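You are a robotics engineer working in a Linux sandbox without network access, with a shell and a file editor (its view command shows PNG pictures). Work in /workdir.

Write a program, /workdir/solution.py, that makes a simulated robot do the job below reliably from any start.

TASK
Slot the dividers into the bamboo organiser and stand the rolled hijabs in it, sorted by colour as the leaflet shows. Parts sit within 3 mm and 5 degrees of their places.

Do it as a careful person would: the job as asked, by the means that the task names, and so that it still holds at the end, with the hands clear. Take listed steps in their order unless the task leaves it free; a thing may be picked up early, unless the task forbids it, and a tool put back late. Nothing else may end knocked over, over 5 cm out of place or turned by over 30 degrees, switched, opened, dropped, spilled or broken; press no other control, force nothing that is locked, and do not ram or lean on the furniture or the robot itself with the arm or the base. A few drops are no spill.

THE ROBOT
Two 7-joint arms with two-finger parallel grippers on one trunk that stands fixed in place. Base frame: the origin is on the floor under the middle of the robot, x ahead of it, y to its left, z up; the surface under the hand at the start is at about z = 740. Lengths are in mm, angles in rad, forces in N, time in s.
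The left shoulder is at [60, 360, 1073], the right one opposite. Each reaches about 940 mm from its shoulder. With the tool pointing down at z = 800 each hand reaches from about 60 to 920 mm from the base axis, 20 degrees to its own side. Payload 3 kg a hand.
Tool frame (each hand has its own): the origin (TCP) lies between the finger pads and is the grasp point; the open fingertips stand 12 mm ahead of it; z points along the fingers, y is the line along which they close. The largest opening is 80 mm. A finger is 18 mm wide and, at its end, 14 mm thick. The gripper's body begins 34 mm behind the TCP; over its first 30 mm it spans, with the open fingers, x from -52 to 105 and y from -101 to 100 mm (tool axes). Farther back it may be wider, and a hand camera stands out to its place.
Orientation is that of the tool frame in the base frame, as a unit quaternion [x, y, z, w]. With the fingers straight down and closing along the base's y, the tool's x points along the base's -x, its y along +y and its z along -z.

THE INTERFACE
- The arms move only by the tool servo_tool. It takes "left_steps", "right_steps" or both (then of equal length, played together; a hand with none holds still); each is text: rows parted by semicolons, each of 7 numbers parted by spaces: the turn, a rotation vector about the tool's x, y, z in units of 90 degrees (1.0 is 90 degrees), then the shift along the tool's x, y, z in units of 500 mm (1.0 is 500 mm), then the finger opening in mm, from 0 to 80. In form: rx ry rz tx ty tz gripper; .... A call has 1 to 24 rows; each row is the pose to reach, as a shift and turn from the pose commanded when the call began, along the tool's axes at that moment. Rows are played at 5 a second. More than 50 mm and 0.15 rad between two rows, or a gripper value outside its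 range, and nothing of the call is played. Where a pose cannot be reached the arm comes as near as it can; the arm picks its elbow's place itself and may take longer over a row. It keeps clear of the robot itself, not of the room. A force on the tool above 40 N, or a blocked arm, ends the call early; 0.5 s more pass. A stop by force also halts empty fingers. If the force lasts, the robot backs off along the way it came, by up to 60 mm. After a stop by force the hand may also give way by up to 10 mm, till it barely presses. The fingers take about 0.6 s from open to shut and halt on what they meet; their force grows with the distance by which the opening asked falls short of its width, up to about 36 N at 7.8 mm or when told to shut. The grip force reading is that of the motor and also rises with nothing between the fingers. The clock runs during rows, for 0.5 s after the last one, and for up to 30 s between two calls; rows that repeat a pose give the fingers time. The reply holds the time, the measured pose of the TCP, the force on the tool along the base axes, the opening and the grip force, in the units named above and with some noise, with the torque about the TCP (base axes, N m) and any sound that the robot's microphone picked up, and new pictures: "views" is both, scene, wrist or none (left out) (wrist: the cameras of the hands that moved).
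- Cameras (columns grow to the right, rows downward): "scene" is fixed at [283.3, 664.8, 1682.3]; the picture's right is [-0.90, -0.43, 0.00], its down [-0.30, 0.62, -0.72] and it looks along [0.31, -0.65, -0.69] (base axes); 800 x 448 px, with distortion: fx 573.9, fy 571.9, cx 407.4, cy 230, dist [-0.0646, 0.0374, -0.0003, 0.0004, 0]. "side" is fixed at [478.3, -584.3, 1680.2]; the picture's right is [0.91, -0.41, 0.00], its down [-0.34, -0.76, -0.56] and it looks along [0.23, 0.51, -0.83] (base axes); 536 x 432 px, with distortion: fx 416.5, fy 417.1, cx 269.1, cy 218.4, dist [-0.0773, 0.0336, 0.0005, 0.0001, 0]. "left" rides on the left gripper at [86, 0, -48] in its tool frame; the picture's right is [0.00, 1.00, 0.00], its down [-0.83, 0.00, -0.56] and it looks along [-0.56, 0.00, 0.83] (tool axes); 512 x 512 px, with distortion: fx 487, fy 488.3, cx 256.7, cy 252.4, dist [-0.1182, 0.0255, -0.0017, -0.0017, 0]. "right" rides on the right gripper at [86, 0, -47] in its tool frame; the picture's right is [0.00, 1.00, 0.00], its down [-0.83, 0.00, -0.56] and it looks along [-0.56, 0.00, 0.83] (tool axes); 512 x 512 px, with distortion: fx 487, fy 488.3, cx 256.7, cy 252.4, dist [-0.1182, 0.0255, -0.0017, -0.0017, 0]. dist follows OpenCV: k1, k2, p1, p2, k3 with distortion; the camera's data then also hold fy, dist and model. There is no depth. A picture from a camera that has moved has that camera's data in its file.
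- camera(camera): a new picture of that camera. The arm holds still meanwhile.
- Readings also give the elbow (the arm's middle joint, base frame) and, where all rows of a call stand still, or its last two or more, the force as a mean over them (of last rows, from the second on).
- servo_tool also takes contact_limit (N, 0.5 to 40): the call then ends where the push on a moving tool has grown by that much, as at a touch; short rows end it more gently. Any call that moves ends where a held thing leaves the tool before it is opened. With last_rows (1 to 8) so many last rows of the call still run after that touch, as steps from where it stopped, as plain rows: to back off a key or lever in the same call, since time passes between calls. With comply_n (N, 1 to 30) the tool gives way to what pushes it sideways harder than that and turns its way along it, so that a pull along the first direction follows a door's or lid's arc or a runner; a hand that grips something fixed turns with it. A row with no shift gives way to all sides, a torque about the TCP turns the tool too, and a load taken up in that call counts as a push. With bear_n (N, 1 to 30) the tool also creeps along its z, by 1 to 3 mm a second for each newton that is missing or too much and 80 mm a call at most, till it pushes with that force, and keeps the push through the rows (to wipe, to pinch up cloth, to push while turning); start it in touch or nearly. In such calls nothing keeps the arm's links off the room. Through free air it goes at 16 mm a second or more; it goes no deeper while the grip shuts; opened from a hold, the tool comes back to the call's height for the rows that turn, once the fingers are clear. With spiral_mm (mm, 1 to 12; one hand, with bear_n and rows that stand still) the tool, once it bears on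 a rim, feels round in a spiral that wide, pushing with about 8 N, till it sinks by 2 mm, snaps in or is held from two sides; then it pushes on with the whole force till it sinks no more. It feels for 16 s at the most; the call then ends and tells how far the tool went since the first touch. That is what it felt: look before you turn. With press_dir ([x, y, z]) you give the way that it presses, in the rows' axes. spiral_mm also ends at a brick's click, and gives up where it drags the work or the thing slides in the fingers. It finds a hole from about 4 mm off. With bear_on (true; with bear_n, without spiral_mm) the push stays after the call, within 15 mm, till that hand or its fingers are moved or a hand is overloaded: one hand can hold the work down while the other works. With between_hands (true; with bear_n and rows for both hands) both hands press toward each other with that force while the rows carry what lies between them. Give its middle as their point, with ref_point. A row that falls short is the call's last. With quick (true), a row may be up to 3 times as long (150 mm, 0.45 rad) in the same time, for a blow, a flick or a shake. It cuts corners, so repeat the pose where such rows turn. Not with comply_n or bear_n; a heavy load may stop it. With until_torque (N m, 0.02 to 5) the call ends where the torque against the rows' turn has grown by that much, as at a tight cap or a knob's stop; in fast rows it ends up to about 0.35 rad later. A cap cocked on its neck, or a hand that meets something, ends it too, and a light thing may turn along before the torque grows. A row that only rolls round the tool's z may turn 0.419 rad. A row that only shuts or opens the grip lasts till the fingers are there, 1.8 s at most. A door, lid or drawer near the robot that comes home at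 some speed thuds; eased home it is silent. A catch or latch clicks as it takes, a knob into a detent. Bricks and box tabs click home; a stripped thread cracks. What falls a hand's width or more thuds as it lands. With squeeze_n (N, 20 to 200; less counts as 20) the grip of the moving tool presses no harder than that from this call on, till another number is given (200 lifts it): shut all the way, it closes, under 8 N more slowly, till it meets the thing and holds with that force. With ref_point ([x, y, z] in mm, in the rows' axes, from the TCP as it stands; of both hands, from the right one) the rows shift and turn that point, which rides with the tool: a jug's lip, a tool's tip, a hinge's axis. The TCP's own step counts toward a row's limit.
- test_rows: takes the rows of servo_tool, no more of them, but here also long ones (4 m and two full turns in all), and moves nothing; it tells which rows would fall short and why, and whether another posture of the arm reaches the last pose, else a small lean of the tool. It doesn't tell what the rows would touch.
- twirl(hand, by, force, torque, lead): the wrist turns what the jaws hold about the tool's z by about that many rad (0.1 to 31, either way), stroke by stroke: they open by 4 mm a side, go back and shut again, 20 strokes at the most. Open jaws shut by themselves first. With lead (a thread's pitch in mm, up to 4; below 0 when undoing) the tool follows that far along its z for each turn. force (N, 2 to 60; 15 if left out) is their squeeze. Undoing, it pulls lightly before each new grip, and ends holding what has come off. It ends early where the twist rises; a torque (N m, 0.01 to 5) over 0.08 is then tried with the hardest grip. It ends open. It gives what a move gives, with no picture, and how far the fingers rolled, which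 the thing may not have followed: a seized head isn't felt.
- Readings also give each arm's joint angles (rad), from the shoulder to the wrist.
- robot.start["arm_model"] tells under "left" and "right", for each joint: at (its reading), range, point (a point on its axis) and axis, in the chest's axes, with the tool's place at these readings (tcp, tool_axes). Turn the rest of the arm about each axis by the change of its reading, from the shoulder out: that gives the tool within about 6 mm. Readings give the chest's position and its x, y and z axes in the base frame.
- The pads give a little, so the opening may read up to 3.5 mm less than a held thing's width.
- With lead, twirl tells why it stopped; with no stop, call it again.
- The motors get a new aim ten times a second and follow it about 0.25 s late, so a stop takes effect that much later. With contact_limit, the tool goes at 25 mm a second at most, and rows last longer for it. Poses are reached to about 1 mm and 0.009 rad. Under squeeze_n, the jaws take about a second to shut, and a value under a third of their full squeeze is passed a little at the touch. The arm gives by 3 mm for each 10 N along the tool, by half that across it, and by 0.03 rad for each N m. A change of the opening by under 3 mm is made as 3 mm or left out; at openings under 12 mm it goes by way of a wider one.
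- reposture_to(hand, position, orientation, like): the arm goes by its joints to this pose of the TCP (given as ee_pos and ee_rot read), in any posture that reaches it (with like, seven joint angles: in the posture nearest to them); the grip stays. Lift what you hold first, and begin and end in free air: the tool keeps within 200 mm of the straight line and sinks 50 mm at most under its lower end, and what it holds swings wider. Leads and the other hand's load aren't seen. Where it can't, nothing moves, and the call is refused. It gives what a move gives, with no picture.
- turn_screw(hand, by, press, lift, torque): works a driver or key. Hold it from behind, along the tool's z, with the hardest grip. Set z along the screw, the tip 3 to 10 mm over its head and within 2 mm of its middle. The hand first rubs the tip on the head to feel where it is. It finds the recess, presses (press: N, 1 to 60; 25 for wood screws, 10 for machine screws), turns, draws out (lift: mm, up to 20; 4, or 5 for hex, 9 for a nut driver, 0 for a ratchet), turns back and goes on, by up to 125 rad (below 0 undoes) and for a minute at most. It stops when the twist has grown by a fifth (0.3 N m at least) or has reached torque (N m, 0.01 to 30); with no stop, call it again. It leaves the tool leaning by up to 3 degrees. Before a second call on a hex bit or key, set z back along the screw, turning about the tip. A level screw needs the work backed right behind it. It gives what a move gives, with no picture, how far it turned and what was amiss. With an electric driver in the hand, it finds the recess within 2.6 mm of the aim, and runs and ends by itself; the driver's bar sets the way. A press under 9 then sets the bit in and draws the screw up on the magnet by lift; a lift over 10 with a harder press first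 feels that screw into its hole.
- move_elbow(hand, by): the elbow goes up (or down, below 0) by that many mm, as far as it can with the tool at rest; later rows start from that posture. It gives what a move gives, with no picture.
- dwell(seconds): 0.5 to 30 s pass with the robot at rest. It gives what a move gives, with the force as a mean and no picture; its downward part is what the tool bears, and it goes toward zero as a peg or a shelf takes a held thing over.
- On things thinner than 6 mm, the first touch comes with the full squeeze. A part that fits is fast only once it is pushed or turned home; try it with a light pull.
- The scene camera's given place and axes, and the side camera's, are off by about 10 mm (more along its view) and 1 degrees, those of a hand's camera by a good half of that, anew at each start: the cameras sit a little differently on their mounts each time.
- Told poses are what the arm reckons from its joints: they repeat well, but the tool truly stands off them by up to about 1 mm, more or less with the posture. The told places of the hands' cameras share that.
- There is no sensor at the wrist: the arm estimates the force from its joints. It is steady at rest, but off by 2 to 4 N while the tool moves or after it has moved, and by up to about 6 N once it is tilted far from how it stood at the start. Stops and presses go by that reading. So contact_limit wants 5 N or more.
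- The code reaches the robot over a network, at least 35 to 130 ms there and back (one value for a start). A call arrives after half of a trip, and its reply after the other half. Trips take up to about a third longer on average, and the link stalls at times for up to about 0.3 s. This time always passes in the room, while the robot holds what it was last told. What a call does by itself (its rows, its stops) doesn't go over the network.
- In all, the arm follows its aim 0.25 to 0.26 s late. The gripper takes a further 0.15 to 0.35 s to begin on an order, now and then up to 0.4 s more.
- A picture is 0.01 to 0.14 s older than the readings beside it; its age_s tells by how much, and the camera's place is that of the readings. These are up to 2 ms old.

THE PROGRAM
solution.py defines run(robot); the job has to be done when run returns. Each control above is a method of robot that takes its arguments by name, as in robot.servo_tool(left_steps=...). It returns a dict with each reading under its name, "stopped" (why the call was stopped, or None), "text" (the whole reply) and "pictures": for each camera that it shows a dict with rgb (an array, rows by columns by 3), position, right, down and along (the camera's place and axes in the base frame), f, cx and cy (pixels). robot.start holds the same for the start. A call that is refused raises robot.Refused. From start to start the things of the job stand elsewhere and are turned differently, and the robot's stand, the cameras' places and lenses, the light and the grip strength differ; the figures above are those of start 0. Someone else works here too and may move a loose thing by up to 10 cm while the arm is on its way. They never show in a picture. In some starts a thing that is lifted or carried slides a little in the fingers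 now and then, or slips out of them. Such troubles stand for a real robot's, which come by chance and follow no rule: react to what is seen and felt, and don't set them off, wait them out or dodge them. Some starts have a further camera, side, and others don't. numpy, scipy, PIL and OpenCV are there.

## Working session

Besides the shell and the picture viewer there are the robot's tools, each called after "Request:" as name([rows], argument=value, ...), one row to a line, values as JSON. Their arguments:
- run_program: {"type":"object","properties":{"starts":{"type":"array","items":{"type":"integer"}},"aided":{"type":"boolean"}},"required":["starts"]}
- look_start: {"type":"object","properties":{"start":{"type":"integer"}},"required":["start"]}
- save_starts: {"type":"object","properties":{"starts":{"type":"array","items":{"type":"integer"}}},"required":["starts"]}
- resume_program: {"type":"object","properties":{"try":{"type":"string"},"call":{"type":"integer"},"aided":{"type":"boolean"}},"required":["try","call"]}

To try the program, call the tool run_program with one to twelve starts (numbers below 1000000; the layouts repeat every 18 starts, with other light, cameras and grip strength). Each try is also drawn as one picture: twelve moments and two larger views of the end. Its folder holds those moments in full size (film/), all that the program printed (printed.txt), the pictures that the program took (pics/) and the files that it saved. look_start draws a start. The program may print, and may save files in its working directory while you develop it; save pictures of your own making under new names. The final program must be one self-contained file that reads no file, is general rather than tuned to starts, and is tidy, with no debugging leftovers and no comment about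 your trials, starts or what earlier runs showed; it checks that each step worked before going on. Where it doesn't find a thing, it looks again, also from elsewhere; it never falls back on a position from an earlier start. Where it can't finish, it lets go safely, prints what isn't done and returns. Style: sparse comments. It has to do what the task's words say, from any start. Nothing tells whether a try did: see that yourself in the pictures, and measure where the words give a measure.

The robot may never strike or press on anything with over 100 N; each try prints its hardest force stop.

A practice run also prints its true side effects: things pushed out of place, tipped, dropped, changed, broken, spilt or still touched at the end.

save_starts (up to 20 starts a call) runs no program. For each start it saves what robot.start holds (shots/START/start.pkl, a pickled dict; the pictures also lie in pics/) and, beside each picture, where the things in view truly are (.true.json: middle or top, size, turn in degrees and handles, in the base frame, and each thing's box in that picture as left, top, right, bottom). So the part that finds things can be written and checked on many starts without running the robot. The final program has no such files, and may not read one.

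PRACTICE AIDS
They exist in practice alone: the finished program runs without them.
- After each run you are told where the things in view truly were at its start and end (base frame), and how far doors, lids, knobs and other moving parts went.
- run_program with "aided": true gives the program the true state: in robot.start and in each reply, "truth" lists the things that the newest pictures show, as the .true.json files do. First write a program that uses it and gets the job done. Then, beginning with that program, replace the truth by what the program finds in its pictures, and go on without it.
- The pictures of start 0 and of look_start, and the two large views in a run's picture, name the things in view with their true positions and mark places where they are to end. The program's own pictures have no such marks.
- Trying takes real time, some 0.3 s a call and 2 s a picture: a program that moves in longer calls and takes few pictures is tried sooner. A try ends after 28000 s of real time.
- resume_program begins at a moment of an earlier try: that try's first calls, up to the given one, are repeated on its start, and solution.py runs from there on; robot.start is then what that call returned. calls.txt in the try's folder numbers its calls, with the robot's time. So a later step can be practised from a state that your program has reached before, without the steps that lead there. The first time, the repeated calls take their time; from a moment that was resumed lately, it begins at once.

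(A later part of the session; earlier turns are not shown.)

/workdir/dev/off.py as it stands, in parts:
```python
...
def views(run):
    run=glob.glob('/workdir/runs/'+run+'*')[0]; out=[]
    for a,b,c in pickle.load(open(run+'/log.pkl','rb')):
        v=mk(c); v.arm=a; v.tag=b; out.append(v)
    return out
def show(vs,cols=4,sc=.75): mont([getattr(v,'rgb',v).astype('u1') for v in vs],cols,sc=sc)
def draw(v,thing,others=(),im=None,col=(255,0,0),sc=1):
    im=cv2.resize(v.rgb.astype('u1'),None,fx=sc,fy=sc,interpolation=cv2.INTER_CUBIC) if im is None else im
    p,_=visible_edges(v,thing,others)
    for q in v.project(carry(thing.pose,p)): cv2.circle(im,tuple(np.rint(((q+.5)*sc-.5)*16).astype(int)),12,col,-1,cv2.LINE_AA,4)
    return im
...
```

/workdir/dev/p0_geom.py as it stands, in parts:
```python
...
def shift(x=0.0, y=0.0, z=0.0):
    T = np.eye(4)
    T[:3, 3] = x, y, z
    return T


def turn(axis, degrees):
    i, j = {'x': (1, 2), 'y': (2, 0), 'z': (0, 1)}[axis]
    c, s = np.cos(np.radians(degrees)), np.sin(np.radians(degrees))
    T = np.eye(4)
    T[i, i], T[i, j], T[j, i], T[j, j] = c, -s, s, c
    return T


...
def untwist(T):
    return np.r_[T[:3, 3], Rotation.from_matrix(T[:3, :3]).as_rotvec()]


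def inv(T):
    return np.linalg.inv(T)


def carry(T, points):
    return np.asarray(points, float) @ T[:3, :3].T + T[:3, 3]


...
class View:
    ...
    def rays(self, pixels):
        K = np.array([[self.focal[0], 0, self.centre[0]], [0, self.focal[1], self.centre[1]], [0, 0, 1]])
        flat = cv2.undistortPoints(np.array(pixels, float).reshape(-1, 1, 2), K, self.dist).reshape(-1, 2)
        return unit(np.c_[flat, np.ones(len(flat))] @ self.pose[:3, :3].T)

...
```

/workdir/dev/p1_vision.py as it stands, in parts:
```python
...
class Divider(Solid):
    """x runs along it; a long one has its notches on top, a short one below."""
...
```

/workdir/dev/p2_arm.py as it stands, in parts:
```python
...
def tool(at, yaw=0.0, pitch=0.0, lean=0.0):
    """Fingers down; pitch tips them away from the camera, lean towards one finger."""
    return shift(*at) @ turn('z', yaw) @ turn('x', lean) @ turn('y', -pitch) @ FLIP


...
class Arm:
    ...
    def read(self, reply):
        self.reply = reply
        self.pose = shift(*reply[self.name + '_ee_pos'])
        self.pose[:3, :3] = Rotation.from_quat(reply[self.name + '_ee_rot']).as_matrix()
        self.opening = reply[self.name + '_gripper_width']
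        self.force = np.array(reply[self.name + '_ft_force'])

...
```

Request:
run_program(starts=[1,2,4,14], aided=true)

```text
start 1: the program ran to its end; ended at 266 s after 174 calls; force stops 0; side effects: none; picture: runs/008_start1/film.png
truly, at the start (base frame, mm): bamboo organiser middle [595.0, -25.0, 772.0], turned -92.0 degrees; long divider middle [773.0, 88.0, 775.0], turned -92.0 degrees; long divider middle [808.0, 87.0, 775.0], turned -92.0 degrees; short divider middle [742.0, -160.0, 775.0], turned -90.0 degrees; short divider middle [777.0, -160.0, 775.0], turned -90.0 degrees; short divider middle [812.0, -160.0, 775.0], turned -90.0 degrees; rolled hijab middle [592.0, -209.0, 786.0], turned 0.0 degrees; rolled hijab middle [432.0, 81.0, 786.0], turned 95.0 degrees; rolled hijab middle [604.0, -285.0, 786.0], turned -144.0 degrees; rolled hijab middle [571.0, 267.0, 786.0], turned 145.0 degrees; rolled hijab middle [699.0, 242.0, 786.0], turned 113.0 degrees; rolled hijab middle [487.0, -327.0, 786.0], turned 57.0 degrees; rolled hijab middle [724.0, 326.0, 786.0], turned 170.0 degrees; rolled hijab middle [695.0, -306.0, 786.0], turned 103.0 degrees; rolled hijab middle [416.0, -181.0, 786.0], turned -144.0 degrees; rolled hijab middle [432.0, 201.0, 786.0], turned 157.0 degrees
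truly, at the end (base frame, mm): bamboo organiser middle [595.0, -25.0, 772.0], turned -92.0 degrees; long divider middle [628.0, -27.0, 774.0], turned -92.0 degrees; long divider middle [560.0, -18.0, 804.0], turned -96.0 degrees; short divider middle [598.0, 40.0, 818.0], turned 174.0 degrees; short divider middle [593.0, -27.0, 823.0], turned 176.0 degrees; short divider middle [590.0, -89.0, 815.0], turned 175.0 degrees; rolled hijab middle [662.0, 69.0, 791.0], turned -17.0 degrees; rolled hijab middle [663.0, 2.0, 791.0], turned 94.0 degrees; rolled hijab middle [550.0, -235.0, 786.0], turned -147.0 degrees; rolled hijab middle [571.0, 267.0, 786.0], turned 145.0 degrees; rolled hijab middle [699.0, 242.0, 786.0], turned 113.0 degrees; rolled hijab middle [487.0, -327.0, 786.0], turned 57.0 degrees; rolled hijab middle [724.0, 326.0, 786.0], turned 170.0 degrees; rolled hijab middle [695.0, -306.0, 786.0], turned 103.0 degrees; rolled hijab middle [416.0, -181.0, 786.0], turned -144.0 degrees; rolled hijab middle [432.0, 201.0, 786.0], turned 157.0 degrees
nd [(np.float32(0.59), np.float64(0.99), array([ 810., -159.,  775.])), (np.float32(0.46), np.float64(0.68), array([ 931., -129.,  775.]))]
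plan 9.1 right 0.0 -9 [ 810.3 -159.4  775. ]
  #41 look right call 122 slot
   hover (np.float64(1.0), 72) [0.9 1.  0.2]
   grip 3.0
  #42 look right call 127 slot
  !! call 129 right travel stopped: stopped in row 17 (right hand): the held thing left the tool; the commanded pose is now the measured one [ 590.2  -86.8 1003.4] [-0.9  0.8  1.1] 0.0 
  #43 look right call 130 slot
   tray 0.57 317 [-1.   0.5  0.1]
  #44 look right call 132 slot
   tray 0.5 212 [-0.8  0.3  0.1]
  !! call 134 right slot stopped: stopped in row 7 (right hand): the force on the tool changed by as much as was asked; the commanded pose now lies on the row's line, as far along as the tool got [593.5 -87.9 859. ] [2.  0.7 0.9] 0.0 
   in False stopped in row 7 (right hand): the force on the tool changed by as much as was asked; the commanded pose now lies on the row's line, as far along as the tool got [2.  0.7 0.9] [ -1.4  -0.2 -56. ]
  #45 look right call 138 view
   tray 0.66 688 [-0.2 -0.3 -0. ]
plan green 4.2 right (60, 135) [ 591.4 -208.8  786. ]
  #46 look right call 140 stand
   hover [-1.1  1.2  0. ]
   grip 46.7
  #47 look right call 144 stand
  #48 look right call 146 stand
   tray 0.79 180 [-1.4 -1.   0. ]
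  #49 look right call 148 stand
   tray 0.65 154 [ 0.2  0.  -0.1]
   in True None [-3.   0.7 -0.2] [ 0.4  0.2 -0.6] 46.7
  #50 look right call 154 view
   tray 0.73 664 [ 2.   2.7 -0.2]
   placed [-1. -2.  0.]
plan teal 3.7 left (315, 45) [432.1  84.6 786. ]
  #51 look left call 157 stand
   hover [-0.2 -4.1  0. ]
   grip 47.0
  #52 look left call 161 stand
  #53 look left call 163 stand
   tray 0.51 287 [ 1.9 -0.3  0.7]
  #54 look left call 165 stand
   tray 0.34 172 [-3.8 -0.2  0.6]
  !! call 167 left stand stopped: stopped in row 11 (left hand): the force on the tool changed by as much as was asked; the commanded pose now lies on the row's line, as far along as the tool got [664.    3.1 859.8] [ 2.4 -0.2  2. ] 47.0 
   in False stopped in row 11 (left hand): the force on the tool changed by as much as was asked; the commanded pose now lies on the row's line, as far along as the tool got [ 2.4 -0.2  2. ] [ -3.1   0.9 -38.8] 47.0
  #55 look left call 171 view
   tray 0.7 640 [1.7 0.1 0.7]
   placed [2.1 2.3 0. ]
plan blue 2.9 right (30, 135) [ 602.8 -284.   786. ]
  #56 look right call 174 stand
Not done: roll gone
END 262.8 265.4

start 2: the program ran to its end; ended at 515 s after 343 calls; force stops 0; side effects: none; picture: runs/008_start2/film.png
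truly, at the start (base frame, mm): bamboo organiser middle [574.0, -75.0, 772.0], turned -88.0 degrees; long divider middle [783.0, 59.0, 775.0], turned -89.0 degrees; long divider middle [818.0, 60.0, 775.0], turned -89.0 degrees; short divider middle [742.0, -210.0, 775.0], turned -90.0 degrees; short divider middle [777.0, -210.0, 775.0], turned -90.0 degrees; short divider middle [812.0, -210.0, 775.0], turned -90.0 degrees; rolled hijab middle [575.0, -278.0, 786.0], turned -133.0 degrees; rolled hijab middle [410.0, 74.0, 786.0], turned -175.0 degrees; rolled hijab middle [574.0, -422.0, 786.0], turned 85.0 degrees; rolled hijab middle [610.0, 231.0, 786.0], turned -176.0 degrees; rolled hijab middle [705.0, 163.0, 786.0], turned 56.0 degrees; rolled hijab middle [497.0, -395.0, 786.0], turned -79.0 degrees; rolled hijab middle [750.0, 249.0, 786.0], turned -85.0 degrees; rolled hijab middle [733.0, -358.0, 786.0], turned 59.0 degrees; rolled hijab middle [494.0, -302.0, 786.0], turned -5.0 degrees; rolled hijab middle [492.0, 157.0, 786.0], turned 140.0 degrees
truly, at the end (base frame, mm): bamboo organiser middle [572.0, -74.0, 772.0], turned -87.0 degrees; long divider middle [605.0, -73.0, 774.0], turned -87.0 degrees; long divider middle [541.0, -76.0, 774.0], turned -87.0 degrees; short divider middle [569.0, -10.0, 774.0], turned -178.0 degrees; short divider middle [572.0, -75.0, 774.0], turned -177.0 degrees; short divider middle [575.0, -138.0, 774.0], turned -177.0 degrees; rolled hijab middle [632.0, 24.0, 791.0], turned -116.0 degrees; rolled hijab middle [635.0, -40.0, 791.0], turned 142.0 degrees; rolled hijab middle [639.0, -103.0, 791.0], turned 117.0 degrees; rolled hijab middle [641.0, -166.0, 791.0], turned -158.0 degrees; rolled hijab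 middle [568.0, 21.0, 791.0], turned -2.0 degrees; rolled hijab middle [572.0, -43.0, 791.0], turned -76.0 degrees; rolled hijab middle [675.0, 330.0, 786.0], turned -47.0 degrees; rolled hijab middle [577.0, -170.0, 791.0], turned 123.0 degrees; rolled hijab middle [505.0, 19.0, 791.0], turned 13.0 degrees; rolled hijab middle [507.0, -45.0, 791.0], turned 142.0 degrees
   hover [-33.3  51.4   0. ]
   grip 0.0
  #77 look left call 248 stand
  #78 look left call 250 stand
   tray 0.97 268 [ 0.7 -1.2 -0.4]
  #79 look left call 252 stand
   tray 0.83 192 [ 0.2 -0.3 -0.1]
   in True None [ 0.9 -1.7  0.3] [-0.5 -0.5 -1.4] 0.0
  #80 look left call 258 view
   tray 0.98 570 [-0.2  0.7  0.2]
plan pink 2.7 right (345, 135) [ 732.6 -356.3  786. ]
  #81 look right call 261 stand
   hover [ 0.6 -0.6  0. ]
   grip 47.3
  #82 look right call 265 stand
  #83 look right call 267 stand
   tray 0.97 262 [-0.1  0.7  0.3]
  #84 look right call 269 stand
   tray 0.88 145 [-0.3 -0.4  0. ]
   in True None [-0.3 -0.2 -0.8] [-0.2 -0.4 -0.8] 47.3
  #85 look right call 275 view
   tray 0.99 540 [-0.2  0.5 -0.1]
   placed [-1.3  0.3  0. ]
plan white 2.7 right (30, 135) [ 494.4 -300.   786. ]
  #86 look right call 277 stand
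   hover [-0.  -0.6  0. ]
   grip 46.9
  #87 look right call 281 stand
  #88 look right call 283 stand
   tray 0.94 156 [ 0.3  0.4 -0.1]
  #89 look right call 285 stand
   tray 0.87 102 [-0.2 -0.3 -0. ]
   in True None [-0.5 -0.4 -0.9] [-0.4 -0.4 -1.2] 46.9
  #90 look right call 291 view
   tray 1.0 527 [-0.3  0.1  0.1]
   placed [-0.3  0.7  0. ]
plan tan 3.3 left (315, 45) [491.7 157.7 786. ]
  #91 look left call 294 stand
   hover [-0.6 -0.6  0. ]
   grip 47.3
  #92 look left call 298 stand
  #93 look left call 300 stand
   tray 0.93 298 [ 0.9 -1.5 -0.3]
  #94 look left call 302 stand
   tray 0.94 197 [ 0.3  0.2 -0. ]
   in True None [-0.1 -0.3 -0.8] [-0.1 -0.1 -0.7] 47.3
  #95 look left call 308 view
   tray 0.99 535 [-0.3  0.2  0.1]
   placed [-0.6 -0.2  0. ]
plan brown 3.1 right (75, 135) [ 667.1 -269.8  786. ]
  #96 look right call 311 stand
   hover [ 0.8 -0.4  0. ]
   grip 46.9
  #97 look right call 315 stand
  #98 look right call 317 stand
   tray 0.93 226 [-0.8  0.7  0.1]
  #99 look right call 319 stand
   tray 0.72 145 [ 0.1 -0.5  0.3]
   in True None [-0.9 -1.1 -2.6] [-0.3 -0.7 -1.6] 46.9
  #100 look right call 325 view
   tray 1.0 518 [ 0.1  0.7 -0.2]
   placed [-0.3 -0.3  0. ]
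plan black 3.5 left (300, 45) [592.6 144.2 786. ]
  #101 look left call 328 stand
   hover [-0.7 -1.9  0. ]
   grip 47.3
  #102 look left call 332 stand
  #103 look left call 334 stand
   tray 0.97 190 [ 0.3 -1.4 -0.1]
  #104 look left call 336 stand
   tray 0.91 107 [ 0.6  0.3 -0. ]
   in True None [ 1.6 -1.  -0.9] [-0.1  0.7 -0.4] 47.3
  #105 look left call 342 view
   tray 0.99 526 [-0.5  0.2 -0.1]
   placed [-0.9 -1.2  0. ]
END 515.4 490.0

start 4: the program ran to its end; ended at 521 s after 344 calls; force stops 2, the hardest at 40 N; side effects: none; picture: runs/008_start4/film.png
truly, at the start (base frame, mm): bamboo organiser middle [580.0, 33.0, 772.0], turned -90.0 degrees; long divider middle [768.0, 140.0, 775.0], turned -96.0 degrees; long divider middle [803.0, 136.0, 775.0], turned -96.0 degrees; short divider middle [745.0, -128.0, 775.0], turned -92.0 degrees; short divider middle [780.0, -130.0, 775.0], turned -92.0 degrees; short divider middle [815.0, -131.0, 775.0], turned -92.0 degrees; rolled hijab middle [588.0, -156.0, 786.0], turned 18.0 degrees; rolled hijab middle [510.0, 227.0, 786.0], turned -94.0 degrees; rolled hijab middle [548.0, -240.0, 786.0], turned -169.0 degrees; rolled hijab middle [601.0, 338.0, 786.0], turned 171.0 degrees; rolled hijab middle [687.0, 220.0, 786.0], turned 44.0 degrees; rolled hijab middle [627.0, -252.0, 786.0], turned 11.0 degrees; rolled hijab middle [690.0, 310.0, 786.0], turned -125.0 degrees; rolled hijab middle [697.0, -356.0, 786.0], turned -140.0 degrees; rolled hijab middle [392.0, -121.0, 786.0], turned 93.0 degrees; rolled hijab middle [435.0, 249.0, 786.0], turned 147.0 degrees
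truly, at the end (base frame, mm): bamboo organiser middle [569.0, 33.0, 772.0], turned -89.0 degrees; long divider middle [633.0, 35.0, 775.0], turned -89.0 degrees; long divider middle [538.0, 34.0, 774.0], turned -89.0 degrees; short divider middle [570.0, 33.0, 811.0], turned -180.0 degrees; short divider middle [570.0, -30.0, 810.0], turned -179.0 degrees; short divider middle [809.0, -131.0, 775.0], turned -92.0 degrees; rolled hijab middle [708.0, 83.0, 786.0], turned 79.0 degrees; rolled hijab middle [642.0, 59.0, 833.0], turned 168.0 degrees; rolled hijab middle [643.0, -2.0, 816.0], turned -169.0 degrees; rolled hijab middle [644.0, -68.0, 801.0], turned 58.0 degrees; rolled hijab middle [517.0, 62.0, 820.0], turned -56.0 degrees; rolled hijab middle [591.0, 61.0, 830.0], turned 75.0 degrees; rolled hijab middle [571.0, 0.0, 804.0], turned -40.0 degrees; rolled hijab middle [580.0, -57.0, 791.0], turned -23.0 degrees; rolled hijab middle [488.0, 120.0, 822.0], turned 52.0 degrees; rolled hijab middle [615.0, 110.0, 820.0], turned 85.0 degrees
se stopped in row 3 (left hand): the force on the tool changed by as much as was asked; the commanded pose now lies on the row's line, as far along as the tool got [0.1 2.3 2.8] [ -3.    3.8 -99.3] 47.5
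  #95 look left call 309 view
   tray 0.36 552 [-0.2  2.9  1. ]
plan brown 3.6 right (60, 135) [ 661.7 -166.9  786. ]
  #96 look right call 312 stand
   hover [-0.3 -0.3  0. ]
   grip 47.2
  #97 look right call 316 stand
  #98 look right call 318 stand
   tray 0.29 321 [ 3.9 -4.8 -0. ]
  #99 look right call 320 stand
   tray 0.26 203 [-3.5 -4.7 -0.9]
  !! call 321 right stand stopped: stopped in row 1 (right hand): the force on the tool passed its limit at 40 N (the readings are from after the stop); the commanded pose is now the measured one [515.6   8.1 911.4] [-2.9 -3.5  3.6] 47.2 
  !! call 322 right stand stopped: stopped in row 3 (right hand): the force on the tool changed by as much as was asked; the commanded pose now lies on the row's line, as far along as the tool got [514.9   8.9 910.7] [-3.  -1.8  2.5] 47.2 
   in False stopped in row 3 (right hand): the force on the tool changed by as much as was asked; the commanded pose now lies on the row's line, as far along as the tool got [-3.  -1.8  2.5] [ -0.7   4.5 -89.7] 47.2
  !! call 325 right travel stopped: None [ 561.6   25.4 1020.4] [-0.8 -3.   1.7] 79.9 houlder); short by 12.0 mm and 0.105 rad)
right joints allow a turn about the tool's z of: [1.047, -4.538]
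chest position: [0.2, -0.1, 1072.9]
chest axes: [[1.0, 0.0, 0.0], [0.0, 1.0, 0.0001], [0.0, -0.0001, 1.0]]
stops so far: 2, the hardest at 40 N
  #100 look right call 326 view
   tray 0.42 552 [ 3.9 -5.5  0.8]
plan black 3.3 left (270, 45) [612.2 219.  786. ]
  #101 look left call 329 stand
   hover [-1.4 -1.8  0. ]
   grip 47.0
  #102 look left call 333 stand
  #103 look left call 335 stand
   tray 0.46 178 [ 0.4 -4.1  0.2]
  #104 look left call 337 stand
   tray 0.31 126 [ 2.1 -4.2  0.2]
  !! call 339 left stand stopped: stopped in row 9 (left hand): the force on the tool changed by as much as was asked; the commanded pose now lies on the row's line, as far along as the tool got [515.6 -61.1 861.8] [ 1.2 -3.   2.4] 47.0 
   in False stopped in row 9 (left hand): the force on the tool changed by as much as was asked; the commanded pose now lies on the row's line, as far along as the tool got [ 1.2 -3.   2.4] [ -0.3  -3.  -40.8] 47.0
  #105 look left call 343 view
   tray 0.34 522 [-0.1  2.9  1. ]
   placed [ 0.1 -5.5  0. ]
END 521.1 495.0

start 14: the program ran to its end; ended at 98 s after 60 calls; force stops 0; side effects: none; picture: runs/008_start14/film.png
truly, at the start (base frame, mm): bamboo organiser middle [566.0, -131.0, 772.0], turned -11.0 degrees; long divider middle [817.0, 4.0, 775.0], turned -92.0 degrees; long divider middle [852.0, 3.0, 775.0], turned -92.0 degrees; short divider middle [792.0, -260.0, 775.0], turned -90.0 degrees; short divider middle [827.0, -260.0, 775.0], turned -90.0 degrees; short divider middle [862.0, -260.0, 775.0], turned -90.0 degrees; rolled hijab middle [660.0, -309.0, 786.0], turned 16.0 degrees; rolled hijab middle [453.0, 109.0, 786.0], turned -38.0 degrees; rolled hijab middle [645.0, -440.0, 786.0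], turned -130.0 degrees; rolled hijab middle [644.0, 178.0, 786.0], turned -179.0 degrees; rolled hijab middle [743.0, 103.0, 786.0], turned 62.0 degrees; rolled hijab middle [378.0, -332.0, 786.0], turned -124.0 degrees; rolled hijab middle [764.0, 200.0, 786.0], turned 171.0 degrees; rolled hijab middle [832.0, -416.0, 786.0], turned 155.0 degrees; rolled hijab middle [515.0, -317.0, 786.0], turned -12.0 degrees; rolled hijab middle [570.0, 91.0, 786.0], turned 7.0 degrees
truly, at the end (base frame, mm): bamboo organiser middle [565.0, -131.0, 772.0], turned -11.0 degrees; long divider middle [571.0, -98.0, 774.0], turned 169.0 degrees; long divider middle [850.0, 2.0, 775.0], turned -92.0 degrees; short divider middle [792.0, -260.0, 775.0], turned -90.0 degrees; short divider middle [827.0, -260.0, 775.0], turned -90.0 degrees; short divider middle [862.0, -260.0, 775.0], turned -90.0 degrees; rolled hijab middle [660.0, -309.0, 786.0], turned 16.0 degrees; rolled hijab middle [453.0, 109.0, 786.0], turned -38.0 degrees; rolled hijab middle [645.0, -440.0, 786.0], turned -130.0 degrees; rolled hijab middle [644.0, 178.0, 786.0], turned -179.0 degrees; rolled hijab middle [743.0, 103.0, 786.0], turned 62.0 degrees; rolled hijab middle [378.0, -332.0, 786.0], turned -124.0 degrees; rolled hijab middle [764.0, 200.0, 786.0], turned 171.0 degrees; rolled hijab middle [832.0, -416.0, 786.0], turned 155.0 degrees; rolled hijab middle [515.0, -317.0, 786.0], turned -12.0 degrees; rolled hijab middle [570.0, 91.0, 786.0], turned 7.0 degrees
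  #0 look left call 3 view
  #1 look left call 5 view
  #2 look left call 7 view
  #3 look left call 9 view
  #4 look left call 11 view
   cal 0.3312087 1.0
  #5 look left call 13 view
  #6 look left call 15 view
  #7 look left call 17 view
  #8 look right call 20 view
  #9 look right call 22 view
  #10 look right call 24 view
  #11 look right call 26 view
  #12 look right call 28 view
   cal 0.5417056 1.0
  #13 look right call 30 view
  #14 look right call 32 view
  #15 look right call 34 view
   survey 0.0037577152 0.41779083 ['black', 'tan', 'yellow', 'teal', 'purple', 'red', 'green', 'white', 'pink', 'brown', 'blue', 'orange']
  #16 look left call 37 view
   found [(np.float32(0.68), np.float64(0.95), array([817.,   4., 775.])), (np.float32(0.49), np.float64(0.95), array([852.,   3., 775.])), (np.float32(0.38), np.float64(0.7), array([821., 133., 775.]))]
plan 9.9 right -80.0 -6 [816.9   4.2 775. ]
  #17 look right call 40 slot
   hover (np.float64(0.9333333333333333), 90) [1.2 0.9 0. ]
   grip 3.2
  #18 look right call 45 slot
  #19 look right call 48 slot
   tray 0.99 286 [ 0.4  0.2 -0. ]
  #20 look right call 50 slot
   tray 0.94 90 [ 0.  -0.2  0. ]
   in True None [-0.9 -0.4  1.3] [-1.1 -0.  -0.7]
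  #21 look right call 57 view
   tray 0.98 428 [-1.   0.5  0. ]
  #22 look left call 60 view
   found [(np.float32(0.56), np.float64(0.49), array([852., -29., 775.])), (np.float32(0.32), np.float64(0.59), array([855., 133., 775.]))]
Not done: no divider found
END 98.4 95.0
```

```bash
cd /workdir; cat > dev/t8.py <<'E'
exec(open('dev/off.py').read())
for run in sys.argv[1:]:
  V=views(run); print(run)
  for k,v in enumerate(V):
    if v.held is None: continue
    exp=v.tool@v.held[2]; T=[t for t in v.truth if ('divider' in t['name'])==(v.held[0]=='Divider') and 'organ' not in t['name']]
    if not T: print(k,'none'); continue
    t=min(T,key=lambda t:np.linalg.norm(exp[:3,3]-t['centre']))
    e=(np.array(t['centre'])-exp[:3,3])@v.tool[:3,:3]
    if np.abs(e).max()>3.5 or t['tilt']>1: print(' ',k,v.arm,v.held[0],v.held[2][0,3],'z%d'%v.tool[2,3],'err(tool)',e.round(),'tilt',t['tilt'],t['foot_top_z'],'open',v.opening)
E
python3 dev/t8.py 008_start1 008_start2 008_start4; grep -n "left the tool\|sound\|thud" runs/008_start*/printed.txt | cut -c1-220; ls runs/008_start1; head -c 1500 runs/008_start1/calls.txt
```

```text
008_start1
  24 left Divider -16.0 z802 err(tool) [ 5. -1. -0.] tilt 6 [746.0, 804.0] open 3.4
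  25 left Divider -16.0 z1002 err(tool) [ 5. -0. -1.] tilt 0 [946.0, 1005.0] open 3.4
  26 left Divider -16.0 z872 err(tool) [ 4. -1. -0.] tilt 0 [816.0, 875.0] open 3.4
  42 right Divider -0.0 z806 err(tool) [4. 1. 2.] tilt 8 [747.0, 805.0] open 3.0
  43 right Divider -0.0 z1003 err(tool) [  3.  -2. 151.] tilt 10 [786.0, 862.0] open 0.0
  44 right Divider -0.0 z873 err(tool) [ 1.  1. 27.] tilt 11 [773.0, 863.0] open 0.0
008_start2
  24 left Divider -16.0 z805 err(tool) [ 2.  0. -0.] tilt 12 [749.0, 807.0] open 3.4
  42 right Divider -0.0 z804 err(tool) [3. 2. 0.] tilt 10 [747.0, 805.0] open 3.4
  77 left Roll -0.0 z815 err(tool) [51.  4. -0.] tilt 0 [740.0, 832.0] open 0.0
  78 left Roll -0.0 z1020 err(tool) [ 44.  44. 201.] tilt 0 [745.0, 837.0] open 0.0
  79 left Roll -0.0 z921 err(tool) [ 43.  45. 101.] tilt 0 [745.0, 837.0] open 0.0
  97 right Roll -0.0 z815 err(tool) [-93.  54.  -4.] tilt 0 [745.0, 837.0] open 46.9
  98 right Roll -0.0 z1020 err(tool) [-45.  45. 201.] tilt 0 [745.0, 837.0] open 46.9
  99 right Roll -0.0 z920 err(tool) [-44.  46. 100.] tilt 0 [745.0, 837.0] open 46.9
  102 left Roll -0.0 z815 err(tool) [-92. -80.  -5.] tilt 0 [745.0, 837.0] open 47.3
  103 left Roll -0.0 z1020 err(tool) [-45.  46. 200.] tilt 0 [745.0, 837.0] open 47.3
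  104 left Roll -0.0 z920 err(tool) [-45.  46. 101.] tilt 0 [745.0, 837.0] open 47.3
008_start4
  18 left Divider -16.0 z803 err(tool) [ 4. -1.  0.] tilt 0 [746.0, 804.0] open 3.5
  19 left Divider -16.0 z1002 err(tool) [ 4. -1. -0.] tilt 0 [945.0, 1004.0] open 3.5
  20 left Divider -16.0 z872 err(tool) [ 4. -1.  1.] tilt 0 [815.0, 874.0] open 3.5
  24 left Divider 16.0 z801 err(tool) [ 5. -1. -1.] tilt 6 [746.0, 804.0] open 3.5
  25 left Divider 16.0 z1002 err(tool) [ 5. -1. -2.] tilt 0 [946.0, 1005.0] open 3.4
  26 left Divider 16.0 z872 err(tool) [ 5. -1. -2.] tilt 0 [816.0, 875.0] open 3.4
  30 right Divider -0.0 z802 err(tool) [ 3. -0. -0.] tilt 2 [746.0, 804.0] open 3.4
  31 right Divider -0.0 z832 err(tool) [ 5.  0. 30.] tilt 0 [746.0, 804.0] open 0.0
  32 right Divider -0.0 z872 err(tool) [-32. -53.  41.] tilt 14 [744.0, 863.0] open 0.0
  36 right Divider -0.0 z804 err(tool) [3. 0. 1.] tilt 2 [746.0, 804.0] open 3.2
  38 right Divider -0.0 z876 err(tool) [3. 1. 1.] tilt 2 [816.0, 878.0] open 3.2
  54 left Roll -0.0 z920 err(tool) [ 4. -1. -0.] tilt 1 [846.0, 939.0] open 47.5
  72 right Roll -0.0 z815 err(tool) [ 1. -1. -1.] tilt 2 [740.0, 834.0] open 47.6
  73 right Roll -0.0 z1020 err(tool) [ 1. -1. -0.] tilt 2 [945.0, 1040.0] open 47.5
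  74 right Roll -0.0 z926 err(tool) [ 2. -1. -1.] tilt 3 [850.0, 946.0] open 47.5
  97 right Roll -0.0 z815 err(tool) [-72.  75. -14.] tilt 13 [749.0, 853.0] open 47.2
  98 right Roll -0.0 z1020 err(tool) [-38.  40. 172.] tilt 115 [770.0, 870.0] open 47.2
  99 right Roll -0.0 z921 err(tool) [-39.  40.  73.] tilt 115 [770.0, 870.0] open 47.2
  102 left Roll -0.0 z813 err(tool) [-106.    6.  -33.] tilt 89 [791.0, 847.0] open 47.0
  103 left Roll -0.0 z1021 err(tool) [  3.  81. 189.] tilt 43 [746.0, 860.0] open 47.0
  104 left Roll -0.0 z927 err(tool) [-39.  49. 108.] tilt 1 [745.0, 838.0] open 47.0
runs/008_start1/printed.txt:86:  !! call 129 right travel stopped: stopped in row 17 (right hand): the held thing left the tool; the commanded pose is now the measured one [ 590.2  -86.8 1003.4] [-0.9  0.8  1.1] 0.0 
runs/008_start4/printed.txt:56:  !! call 89 right travel stopped: stopped in row 1 (right hand): the held thing left the tool; the commanded pose is now the measured one [ 748. -127.  832.] [ 0.5 -1.   1.5] 0.0 
calls.txt
film
film.png
log.pkl
pics
printed.txt
solution.py
1 2.0 s servo_tool
2 3.6 s servo_tool
3 3.7 s camera
4 6.3 s servo_tool
5 6.4 s camera
6 9.0 s servo_tool
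7 9.1 s camera
8 11.9 s servo_tool
9 11.9 s camera
10 14.8 s servo_tool
11 14.8 s camera
12 20.9 s servo_tool
13 21.0 s camera
14 22.6 s servo_tool
15 22.8 s camera
16 24.6 s servo_tool
17 24.7 s camera
18 27.5 s servo_tool
19 30.4 s servo_tool
20 30.5 s camera
21 33.3 s servo_tool
22 33.4 s camera
23 36.0 s servo_tool
24 36.1 s camera
25 39.0 s servo_tool
26 39.1 s camera
27 41.9 s servo_tool
28 42.0 s camera
29 48.1 s servo_tool
30 48.2 s camera
31 49.8 s servo_tool
32 49.9 s camera
33 51.8 s servo_tool
34 51.9 s camera
35 56.3 s servo_tool
36 59.5 s servo_tool
37 59.6 s camera
38 64.7 s servo_tool
39 64.8 s camera
40 66.4 s servo_tool
41 67.4 s servo_tool
42 69.6 s servo_tool
43 71.8 s servo_tool
44 71.9 s camera
45 72.9 s servo_tool
46 75.3 s servo_tool
47 75.4 s camera
48 76.8 s servo_tool
49 76.9 s camera
50 77.9 s servo_tool
51 79.9 s servo_tool
52 82.9 s servo_tool
53 84.1 s servo_tool
54 85.1 s servo_tool
55 88.9 s servo_tool
56 89.0 s camera
57 92.3 s servo_tool
58 92.4 s camera
59 97.7 s servo_tool
60 97.8 s camera
61 99.6 s servo_tool
62 100.6 s servo_tool
63 102.8 s servo_tool
64 104.9 s servo_tool
65 105.0 s camera
66 106.2 s servo_tool
67 108.8 s servo_tool
68 108.9 s camera
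69 110.3 s servo_tool
70 110.4 s camera
71 111.4 s servo_tool
72 113.4 s servo_tool
73 115.6 s servo_tool
74 116.8 s servo_tool
75 117.8 s servo_tool
76 121.6 s servo_tool
77 121.7 s ca
```

View /workdir/runs/008_start1/film.png

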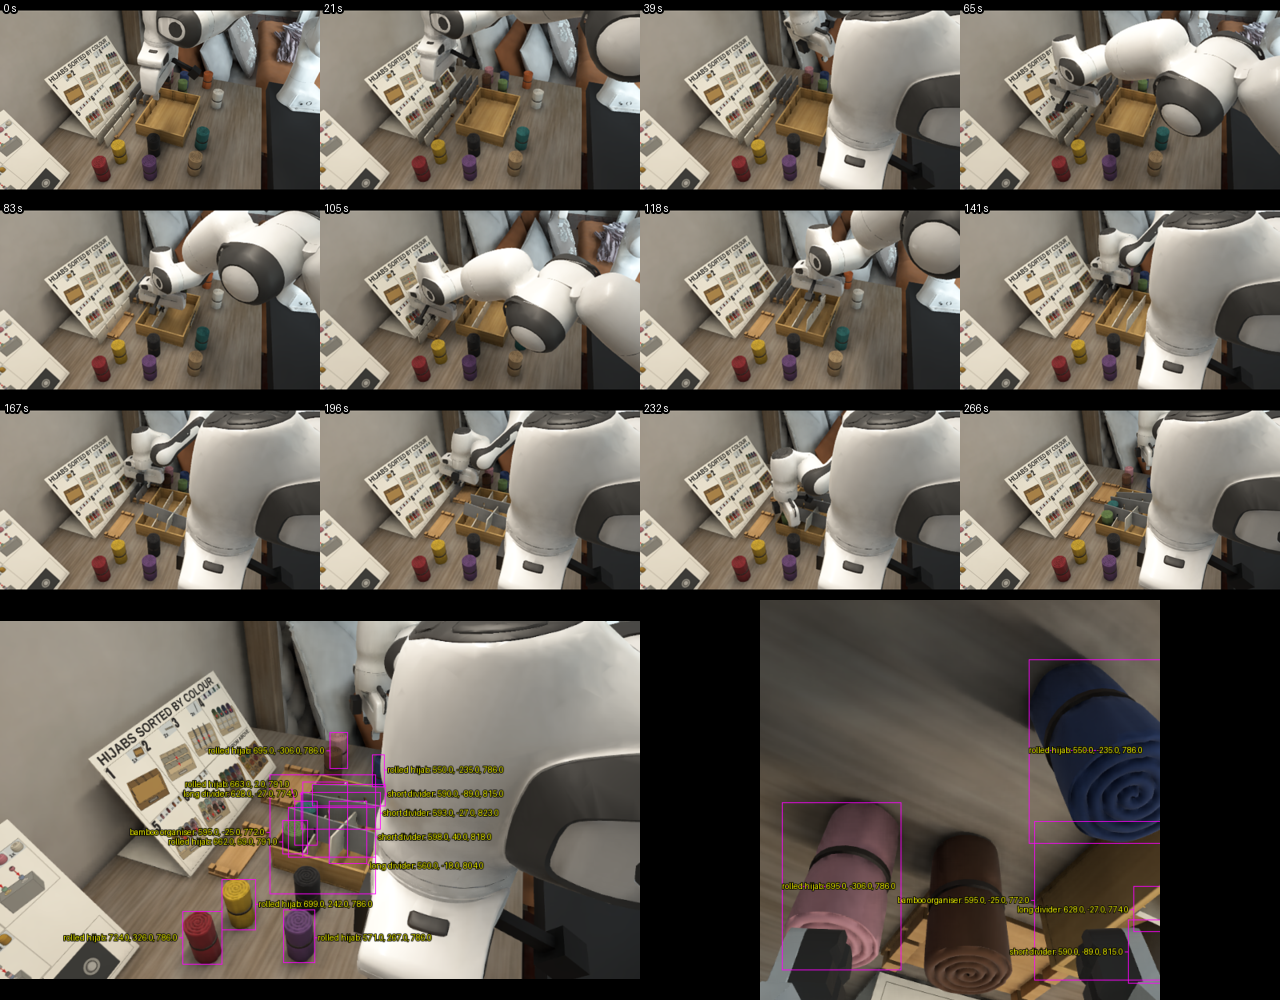

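```bash
cd /workdir; grep -n "hover\|found" runs/008_start1/printed.txt | cut -c1-150 | head -10;  grep -n "hover" runs/008_start4/printed.txt | cut -c1-150 | head -4; cat > dev/t9.py <<'E'
exec(open('dev/off.py').read())
V=views('008_start1'); ims=[]
for k in (22,23,24,26,41,42):
    v=V[k]; T=[t for t in v.truth if 'divider' in t['name']]; t=min(T,key=lambda t:np.linalg.norm(v.tool[:2,3]-t['centre'][:2]))
    d=Divider(shift(*t['centre'])@turn('z',t['yaw']),'long' in t['name'])
    ims.append(draw(v,d) if k in(22,23,41) else v.rgb)
show(ims,3,1)
E
python3 dev/t9.py
```

```text
21:   found [(np.float32(0.66), np.float64(0.98), array([772.,  88., 775.])), (np.float32(0.5), np.float64(0.93), array([807.,  87., 775.])), (np.floa
24:   hover (np.float64(0.9183673469387755), 98) [-0.6  0.3 -0.1]
35:   found [(np.float32(0.51), np.float64(0.97), array([807.,  87., 775.])), (np.float32(0.31), np.float64(0.6), array([803., -43., 775.]))]
38:   hover (np.float64(0.9387755102040817), 98) [-1.8  0.2 -0. ]
50:   found [(np.float32(0.72), np.float64(0.98), array([ 776., -159.,  775.])), (np.float32(0.68), np.float64(1.0), array([ 741., -159.,  775.])), (n
53:   hover (np.float64(0.9583333333333334), 72) [0.1 0.5 0.1]
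65:   found [(np.float32(0.74), np.float64(1.0), array([ 776., -159.,  775.])), (np.float32(0.55), np.float64(0.99), array([ 811., -159.,  775.])), (n
68:   hover (np.float64(1.0), 72) [0.3 1.1 0.1]
80:   found [(np.float32(0.59), np.float64(0.99), array([ 810., -159.,  775.])), (np.float32(0.46), np.float64(0.68), array([ 931., -129.,  775.]))]
83:   hover (np.float64(1.0), 72) [0.9 1.  0.2]
24:   hover (np.float64(0.8695652173913043), 92) [-1.6  0.8 -0. ]
39:   hover (np.float64(1.0), 88) [-1.4  1.6  0. ]
53:   hover (np.float64(1.0), 70) [1.8 0.4 0.1]
68:   hover (np.float64(0.9857142857142858), 70) [1.8 0.8 0.1]
```

View /workdir/pics/a.png

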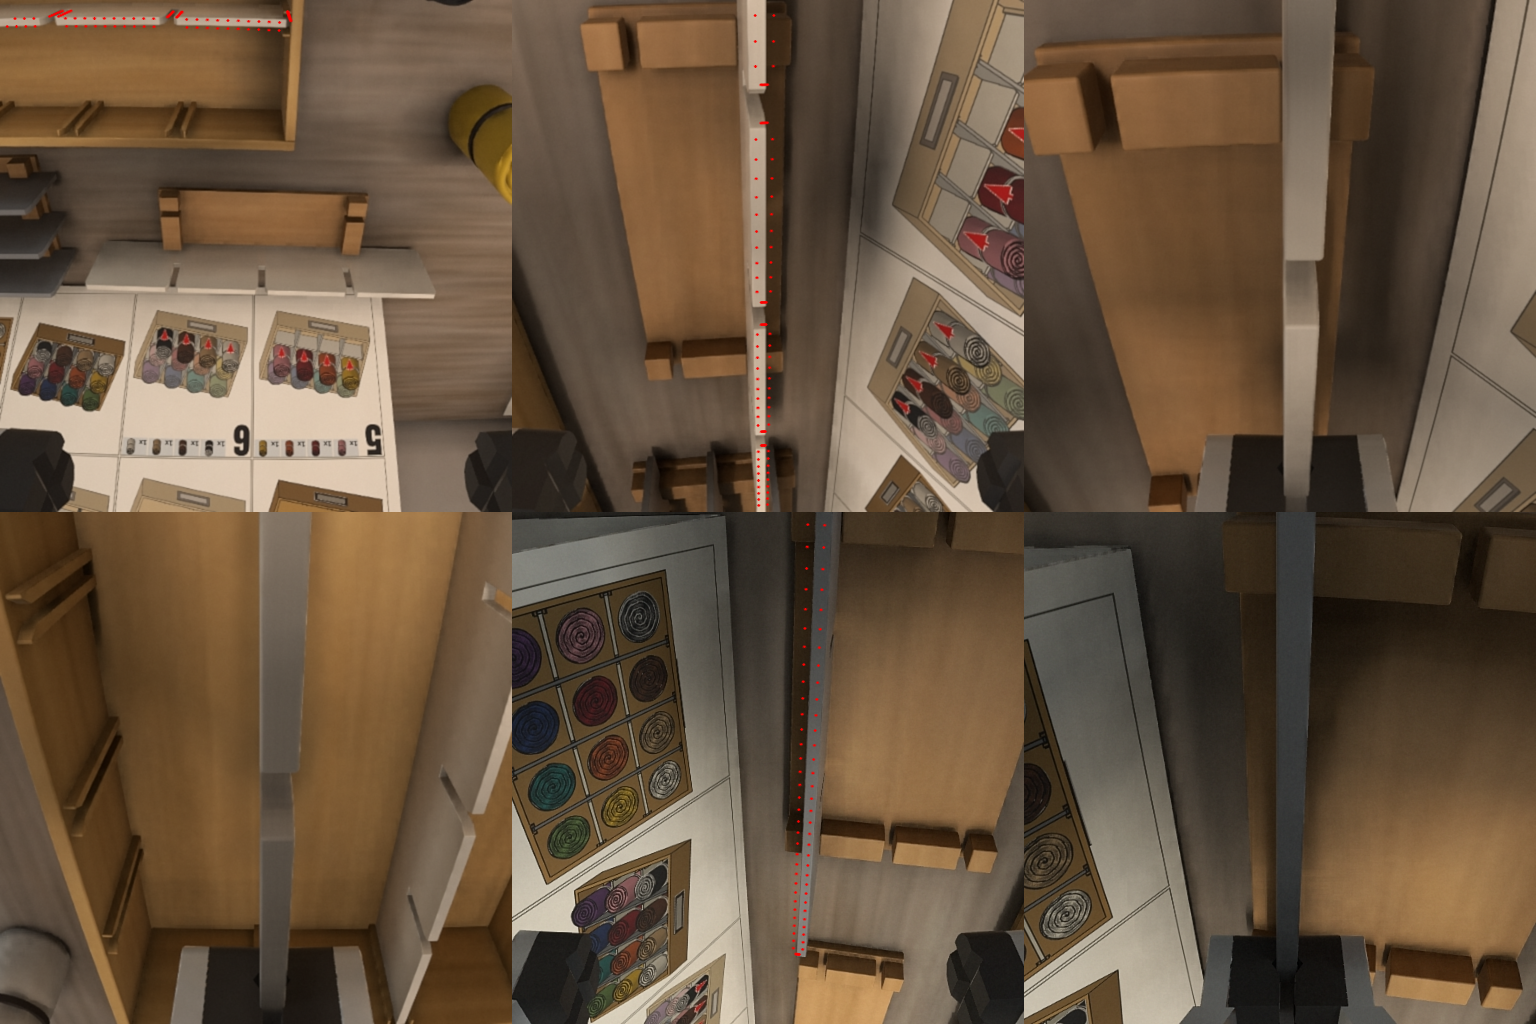

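```bash
cd /workdir; cat > dev/t9.py <<'E'
exec(open('dev/off.py').read())
V=views('008_start1')
for k,ys in ((23,(92,122,307,322)),(24,(260,325)),(26,(260,327))):
    v=V[k]; T=v.tool; z=804 if k==23 else None
    r=v.rays([(245 if k==23 else 270,y) for y in ys])@T[:3,:3]; e=carry(inv(T),v.eye); zz=carry(inv(T),(T[0,3],T[1,3],804))[2] if k==23 else -1
    print(k,(e+r*(zz-e[2])/r[:,2:])[:,0],zz)
for run in ('008_start1','008_start2','008_start4'):
  V=views(run)
  for k,v in enumerate(V[:45]):
    if v.held is None or v.tool[2,3]<860 or v.tool[2,3]>900 or v.opening<1: continue
    exp=v.tool@v.held[2]; T=[t for t in v.truth if 'divider' in t['name']]; t=min(T,key=lambda t:np.linalg.norm(exp[:3,3]-t['centre']))
    tt=[t for t in v.truth if 'organ' in t['name']][0]; TT=shift(*tt['centre'])@turn('z',tt['yaw'])@shift(0,1,0)
    R=v.tool[:3,:3]
    print(run,k,v.arm,'div err',(np.array(t['centre'])-exp[:3,3])@R,'tray err',(TT[:3,3]-V[k+1].tray[0][:3,3])@R,'next',(TT[:3,3]-V[k+2].tray[0][:3,3])@R, untwist(v.mount)[:3])
V=views('008_start1')
show([V[24].rgb[200:380,180:360],V[23].rgb[20:200,150:330],V[22].rgb[210:330,60:240],V[22].rgb[210:330,280:460]],4,2.2)
E
python3 dev/t9.py; grep -n "   in " runs/008_start[124]/printed.txt | cut -c1-140 | grep -v "47\.\|46\."
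```

```text
23 [ 52.89  45.76 -11.28 -17.35] 68.37911271868609
24 [54.81 45.49] -1
26 [54.81 45.17] -1
008_start1 20 left div err [ 3.06  0.44 -0.26] tray err [ 0.16  1.21 -0.  ] next [ 0.33  1.46 -0.  ] [-2.02  0.09  3.82]
008_start1 26 left div err [ 4.16 -0.62 -0.17] tray err [-1.1   1.52  0.  ] next [0.22 1.23 0.  ] [-2.02  0.09  3.82]
008_start1 32 right div err [-1.28  0.53 -2.8 ] tray err [-2.54 -2.15  0.  ] next [-1.77 -1.44  0.  ] [-0.22 -3.73 -8.17]
008_start1 38 right div err [0.85 0.31 0.46] tray err [-1.96 -2.41  0.  ] next [-1.47 -1.31  0.  ] [-0.22 -3.73 -8.17]
008_start2 20 left div err [ 1.34  1.28 -0.09] tray err [-1.63  1.06 -0.  ] next [-1.09  1.12  0.  ] [-6.32  0.5  -4.82]
008_start2 26 left div err [ 1.42  0.26 -0.09] tray err [-0.25  1.16 -0.  ] next [-0.21  1.55 -0.  ] [-6.32  0.5  -4.82]
008_start2 32 right div err [ 2.7   0.95 -0.32] tray err [-0.35 -0.48  0.  ] next [-1.34 -0.91  0.  ] [ 1.22  3.55 17.45]
008_start2 38 right div err [2.68 0.03 0.52] tray err [-0.29 -0.3  -0.  ] next [-0.27 -0.89 -0.  ] [ 1.22  3.55 17.45]
008_start2 44 right div err [ 1.88  0.49 -0.12] tray err [ 0.37 -0.27 -0.  ] next [ 0.2 -0.9 -0. ] [ 1.22  3.55 17.45]
008_start4 20 left div err [ 4.26 -0.71  0.59] tray err [ 1.04 -0.34  0.  ] next [ 1.6  -0.31  0.  ] [ 1.65 -2.74 12.88]
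008_start4 26 left div err [ 4.83 -1.05 -1.87] tray err [ 2.97  0.42 -0.03] next [ 1.91  0.17 -0.02] [ 1.65 -2.74 12.88]
008_start4 38 right div err [2.66 1.33 1.32] tray err [-0.71 -0.    0.01] next [-0.74 -0.06  0.01] [2.4  3.93 1.53]
008_start4 44 right div err [0.95 0.65 2.99] tray err [-0.74 -0.07 -0.01] next [-0.74 -0.07 -0.01] [2.4  3.93 1.53]
runs/008_start1/printed.txt:31:   in True None [1.  0.  1.9] [-0.1  0.3 -1. ]
runs/008_start1/printed.txt:46:   in False stopped in row 8 (left hand): the force on the tool changed by as much as was asked; the commande
runs/008_start1/printed.txt:61:   in False stopped in row 4 (right hand): the force on the tool changed by as much as was asked; the command
runs/008_start1/printed.txt:76:   in False stopped in row 7 (right hand): the force on the tool changed by as much as was asked; the command
runs/008_start1/printed.txt:92:   in False stopped in row 7 (right hand): the force on the tool changed by as much as was asked; the command
runs/008_start1/printed.txt:118:   in False stopped in row 11 (left hand): the force on the tool changed by as much as was asked; the comman
runs/008_start2/printed.txt:31:   in True None [ 1.5 -2.3  0. ] [-0.2  0.4 -0.9]
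runs/008_start2/printed.txt:45:   in True None [ 1.6 -0.7 -0.1] [-0.4  0.4 -0.6]
runs/008_start2/printed.txt:59:   in True None [2.2 0.6 0.8] [-1.  -0.4 -1.4]
runs/008_start2/printed.txt:73:   in True None [ 1.9 -1.   0.4] [-1.3 -0.6 -1.4]
runs/008_start2/printed.txt:87:   in True None [ 2.9 -0.8 -0.3] [-0.6 -0.3 -1.9]
runs/008_start2/printed.txt:177:   in True None [ 0.9 -1.7  0.3] [-0.5 -0.5 -1.4] 0.0
runs/008_start4/printed.txt:32:   in False stopped in row 8 (left hand): the force on the tool changed by as much as was asked; the commande
runs/008_start4/printed.txt:46:   in True None [ 2.8  0.1 -0.2] [-0.4 -0.1 -1.2]
runs/008_start4/printed.txt:61:   in True None [-0.4 -1.3  4.3] [-0.6  0.5 -2.6]
runs/008_start4/printed.txt:76:   in False stopped in row 4 (right hand): the force on the tool changed by as much as was asked; the command
runs/008_start4/printed.txt:91:   in False stopped in row 4 (right hand): the force on the tool changed by as much as was asked; the command
runs/008_start4/printed.txt:104:   in False stopped in row 6 (right hand): the force on the tool changed by as much as was asked; the comman
runs/008_start4/printed.txt:118:   in False stopped in row 7 (left hand): the force on the tool changed by as much as was asked; the command
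runs/008_start4/printed.txt:132:   in False stopped in row 9 (right hand): the force on the tool changed by as much as was asked; the comman
runs/008_start4/printed.txt:146:   in False stopped in row 14 (left hand): the force on the tool changed by as much as was asked; the comman
runs/008_start4/printed.txt:159:   in False stopped in row 5 (left hand): the force on the tool changed by as much as was asked; the command
runs/008_start4/printed.txt:172:   in False stopped in row 9 (right hand): the force on the tool changed by as much as was asked; the comman
runs/008_start4/printed.txt:186:   in False stopped in row 12 (left hand): the force on the tool changed by as much as was asked; the comman
runs/008_start4/printed.txt:199:   in False stopped in row 14 (right hand): the force on the tool changed by as much as was asked; the comma
runs/008_start4/printed.txt:212:   in False stopped in row 5 (right hand): the force on the tool changed by as much as was asked; the comman
runs/008_start4/printed.txt:226:   in False stopped in row 3 (left hand): the force on the tool changed by as much as was asked; the command
runs/008_start4/printed.txt:240:   in False stopped in row 3 (right hand): the force on the tool changed by as much as was asked; the comman
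runs/008_start4/printed.txt:258:   in False stopped in row 9 (left hand): the force on the tool changed by as much as was asked; the command
```

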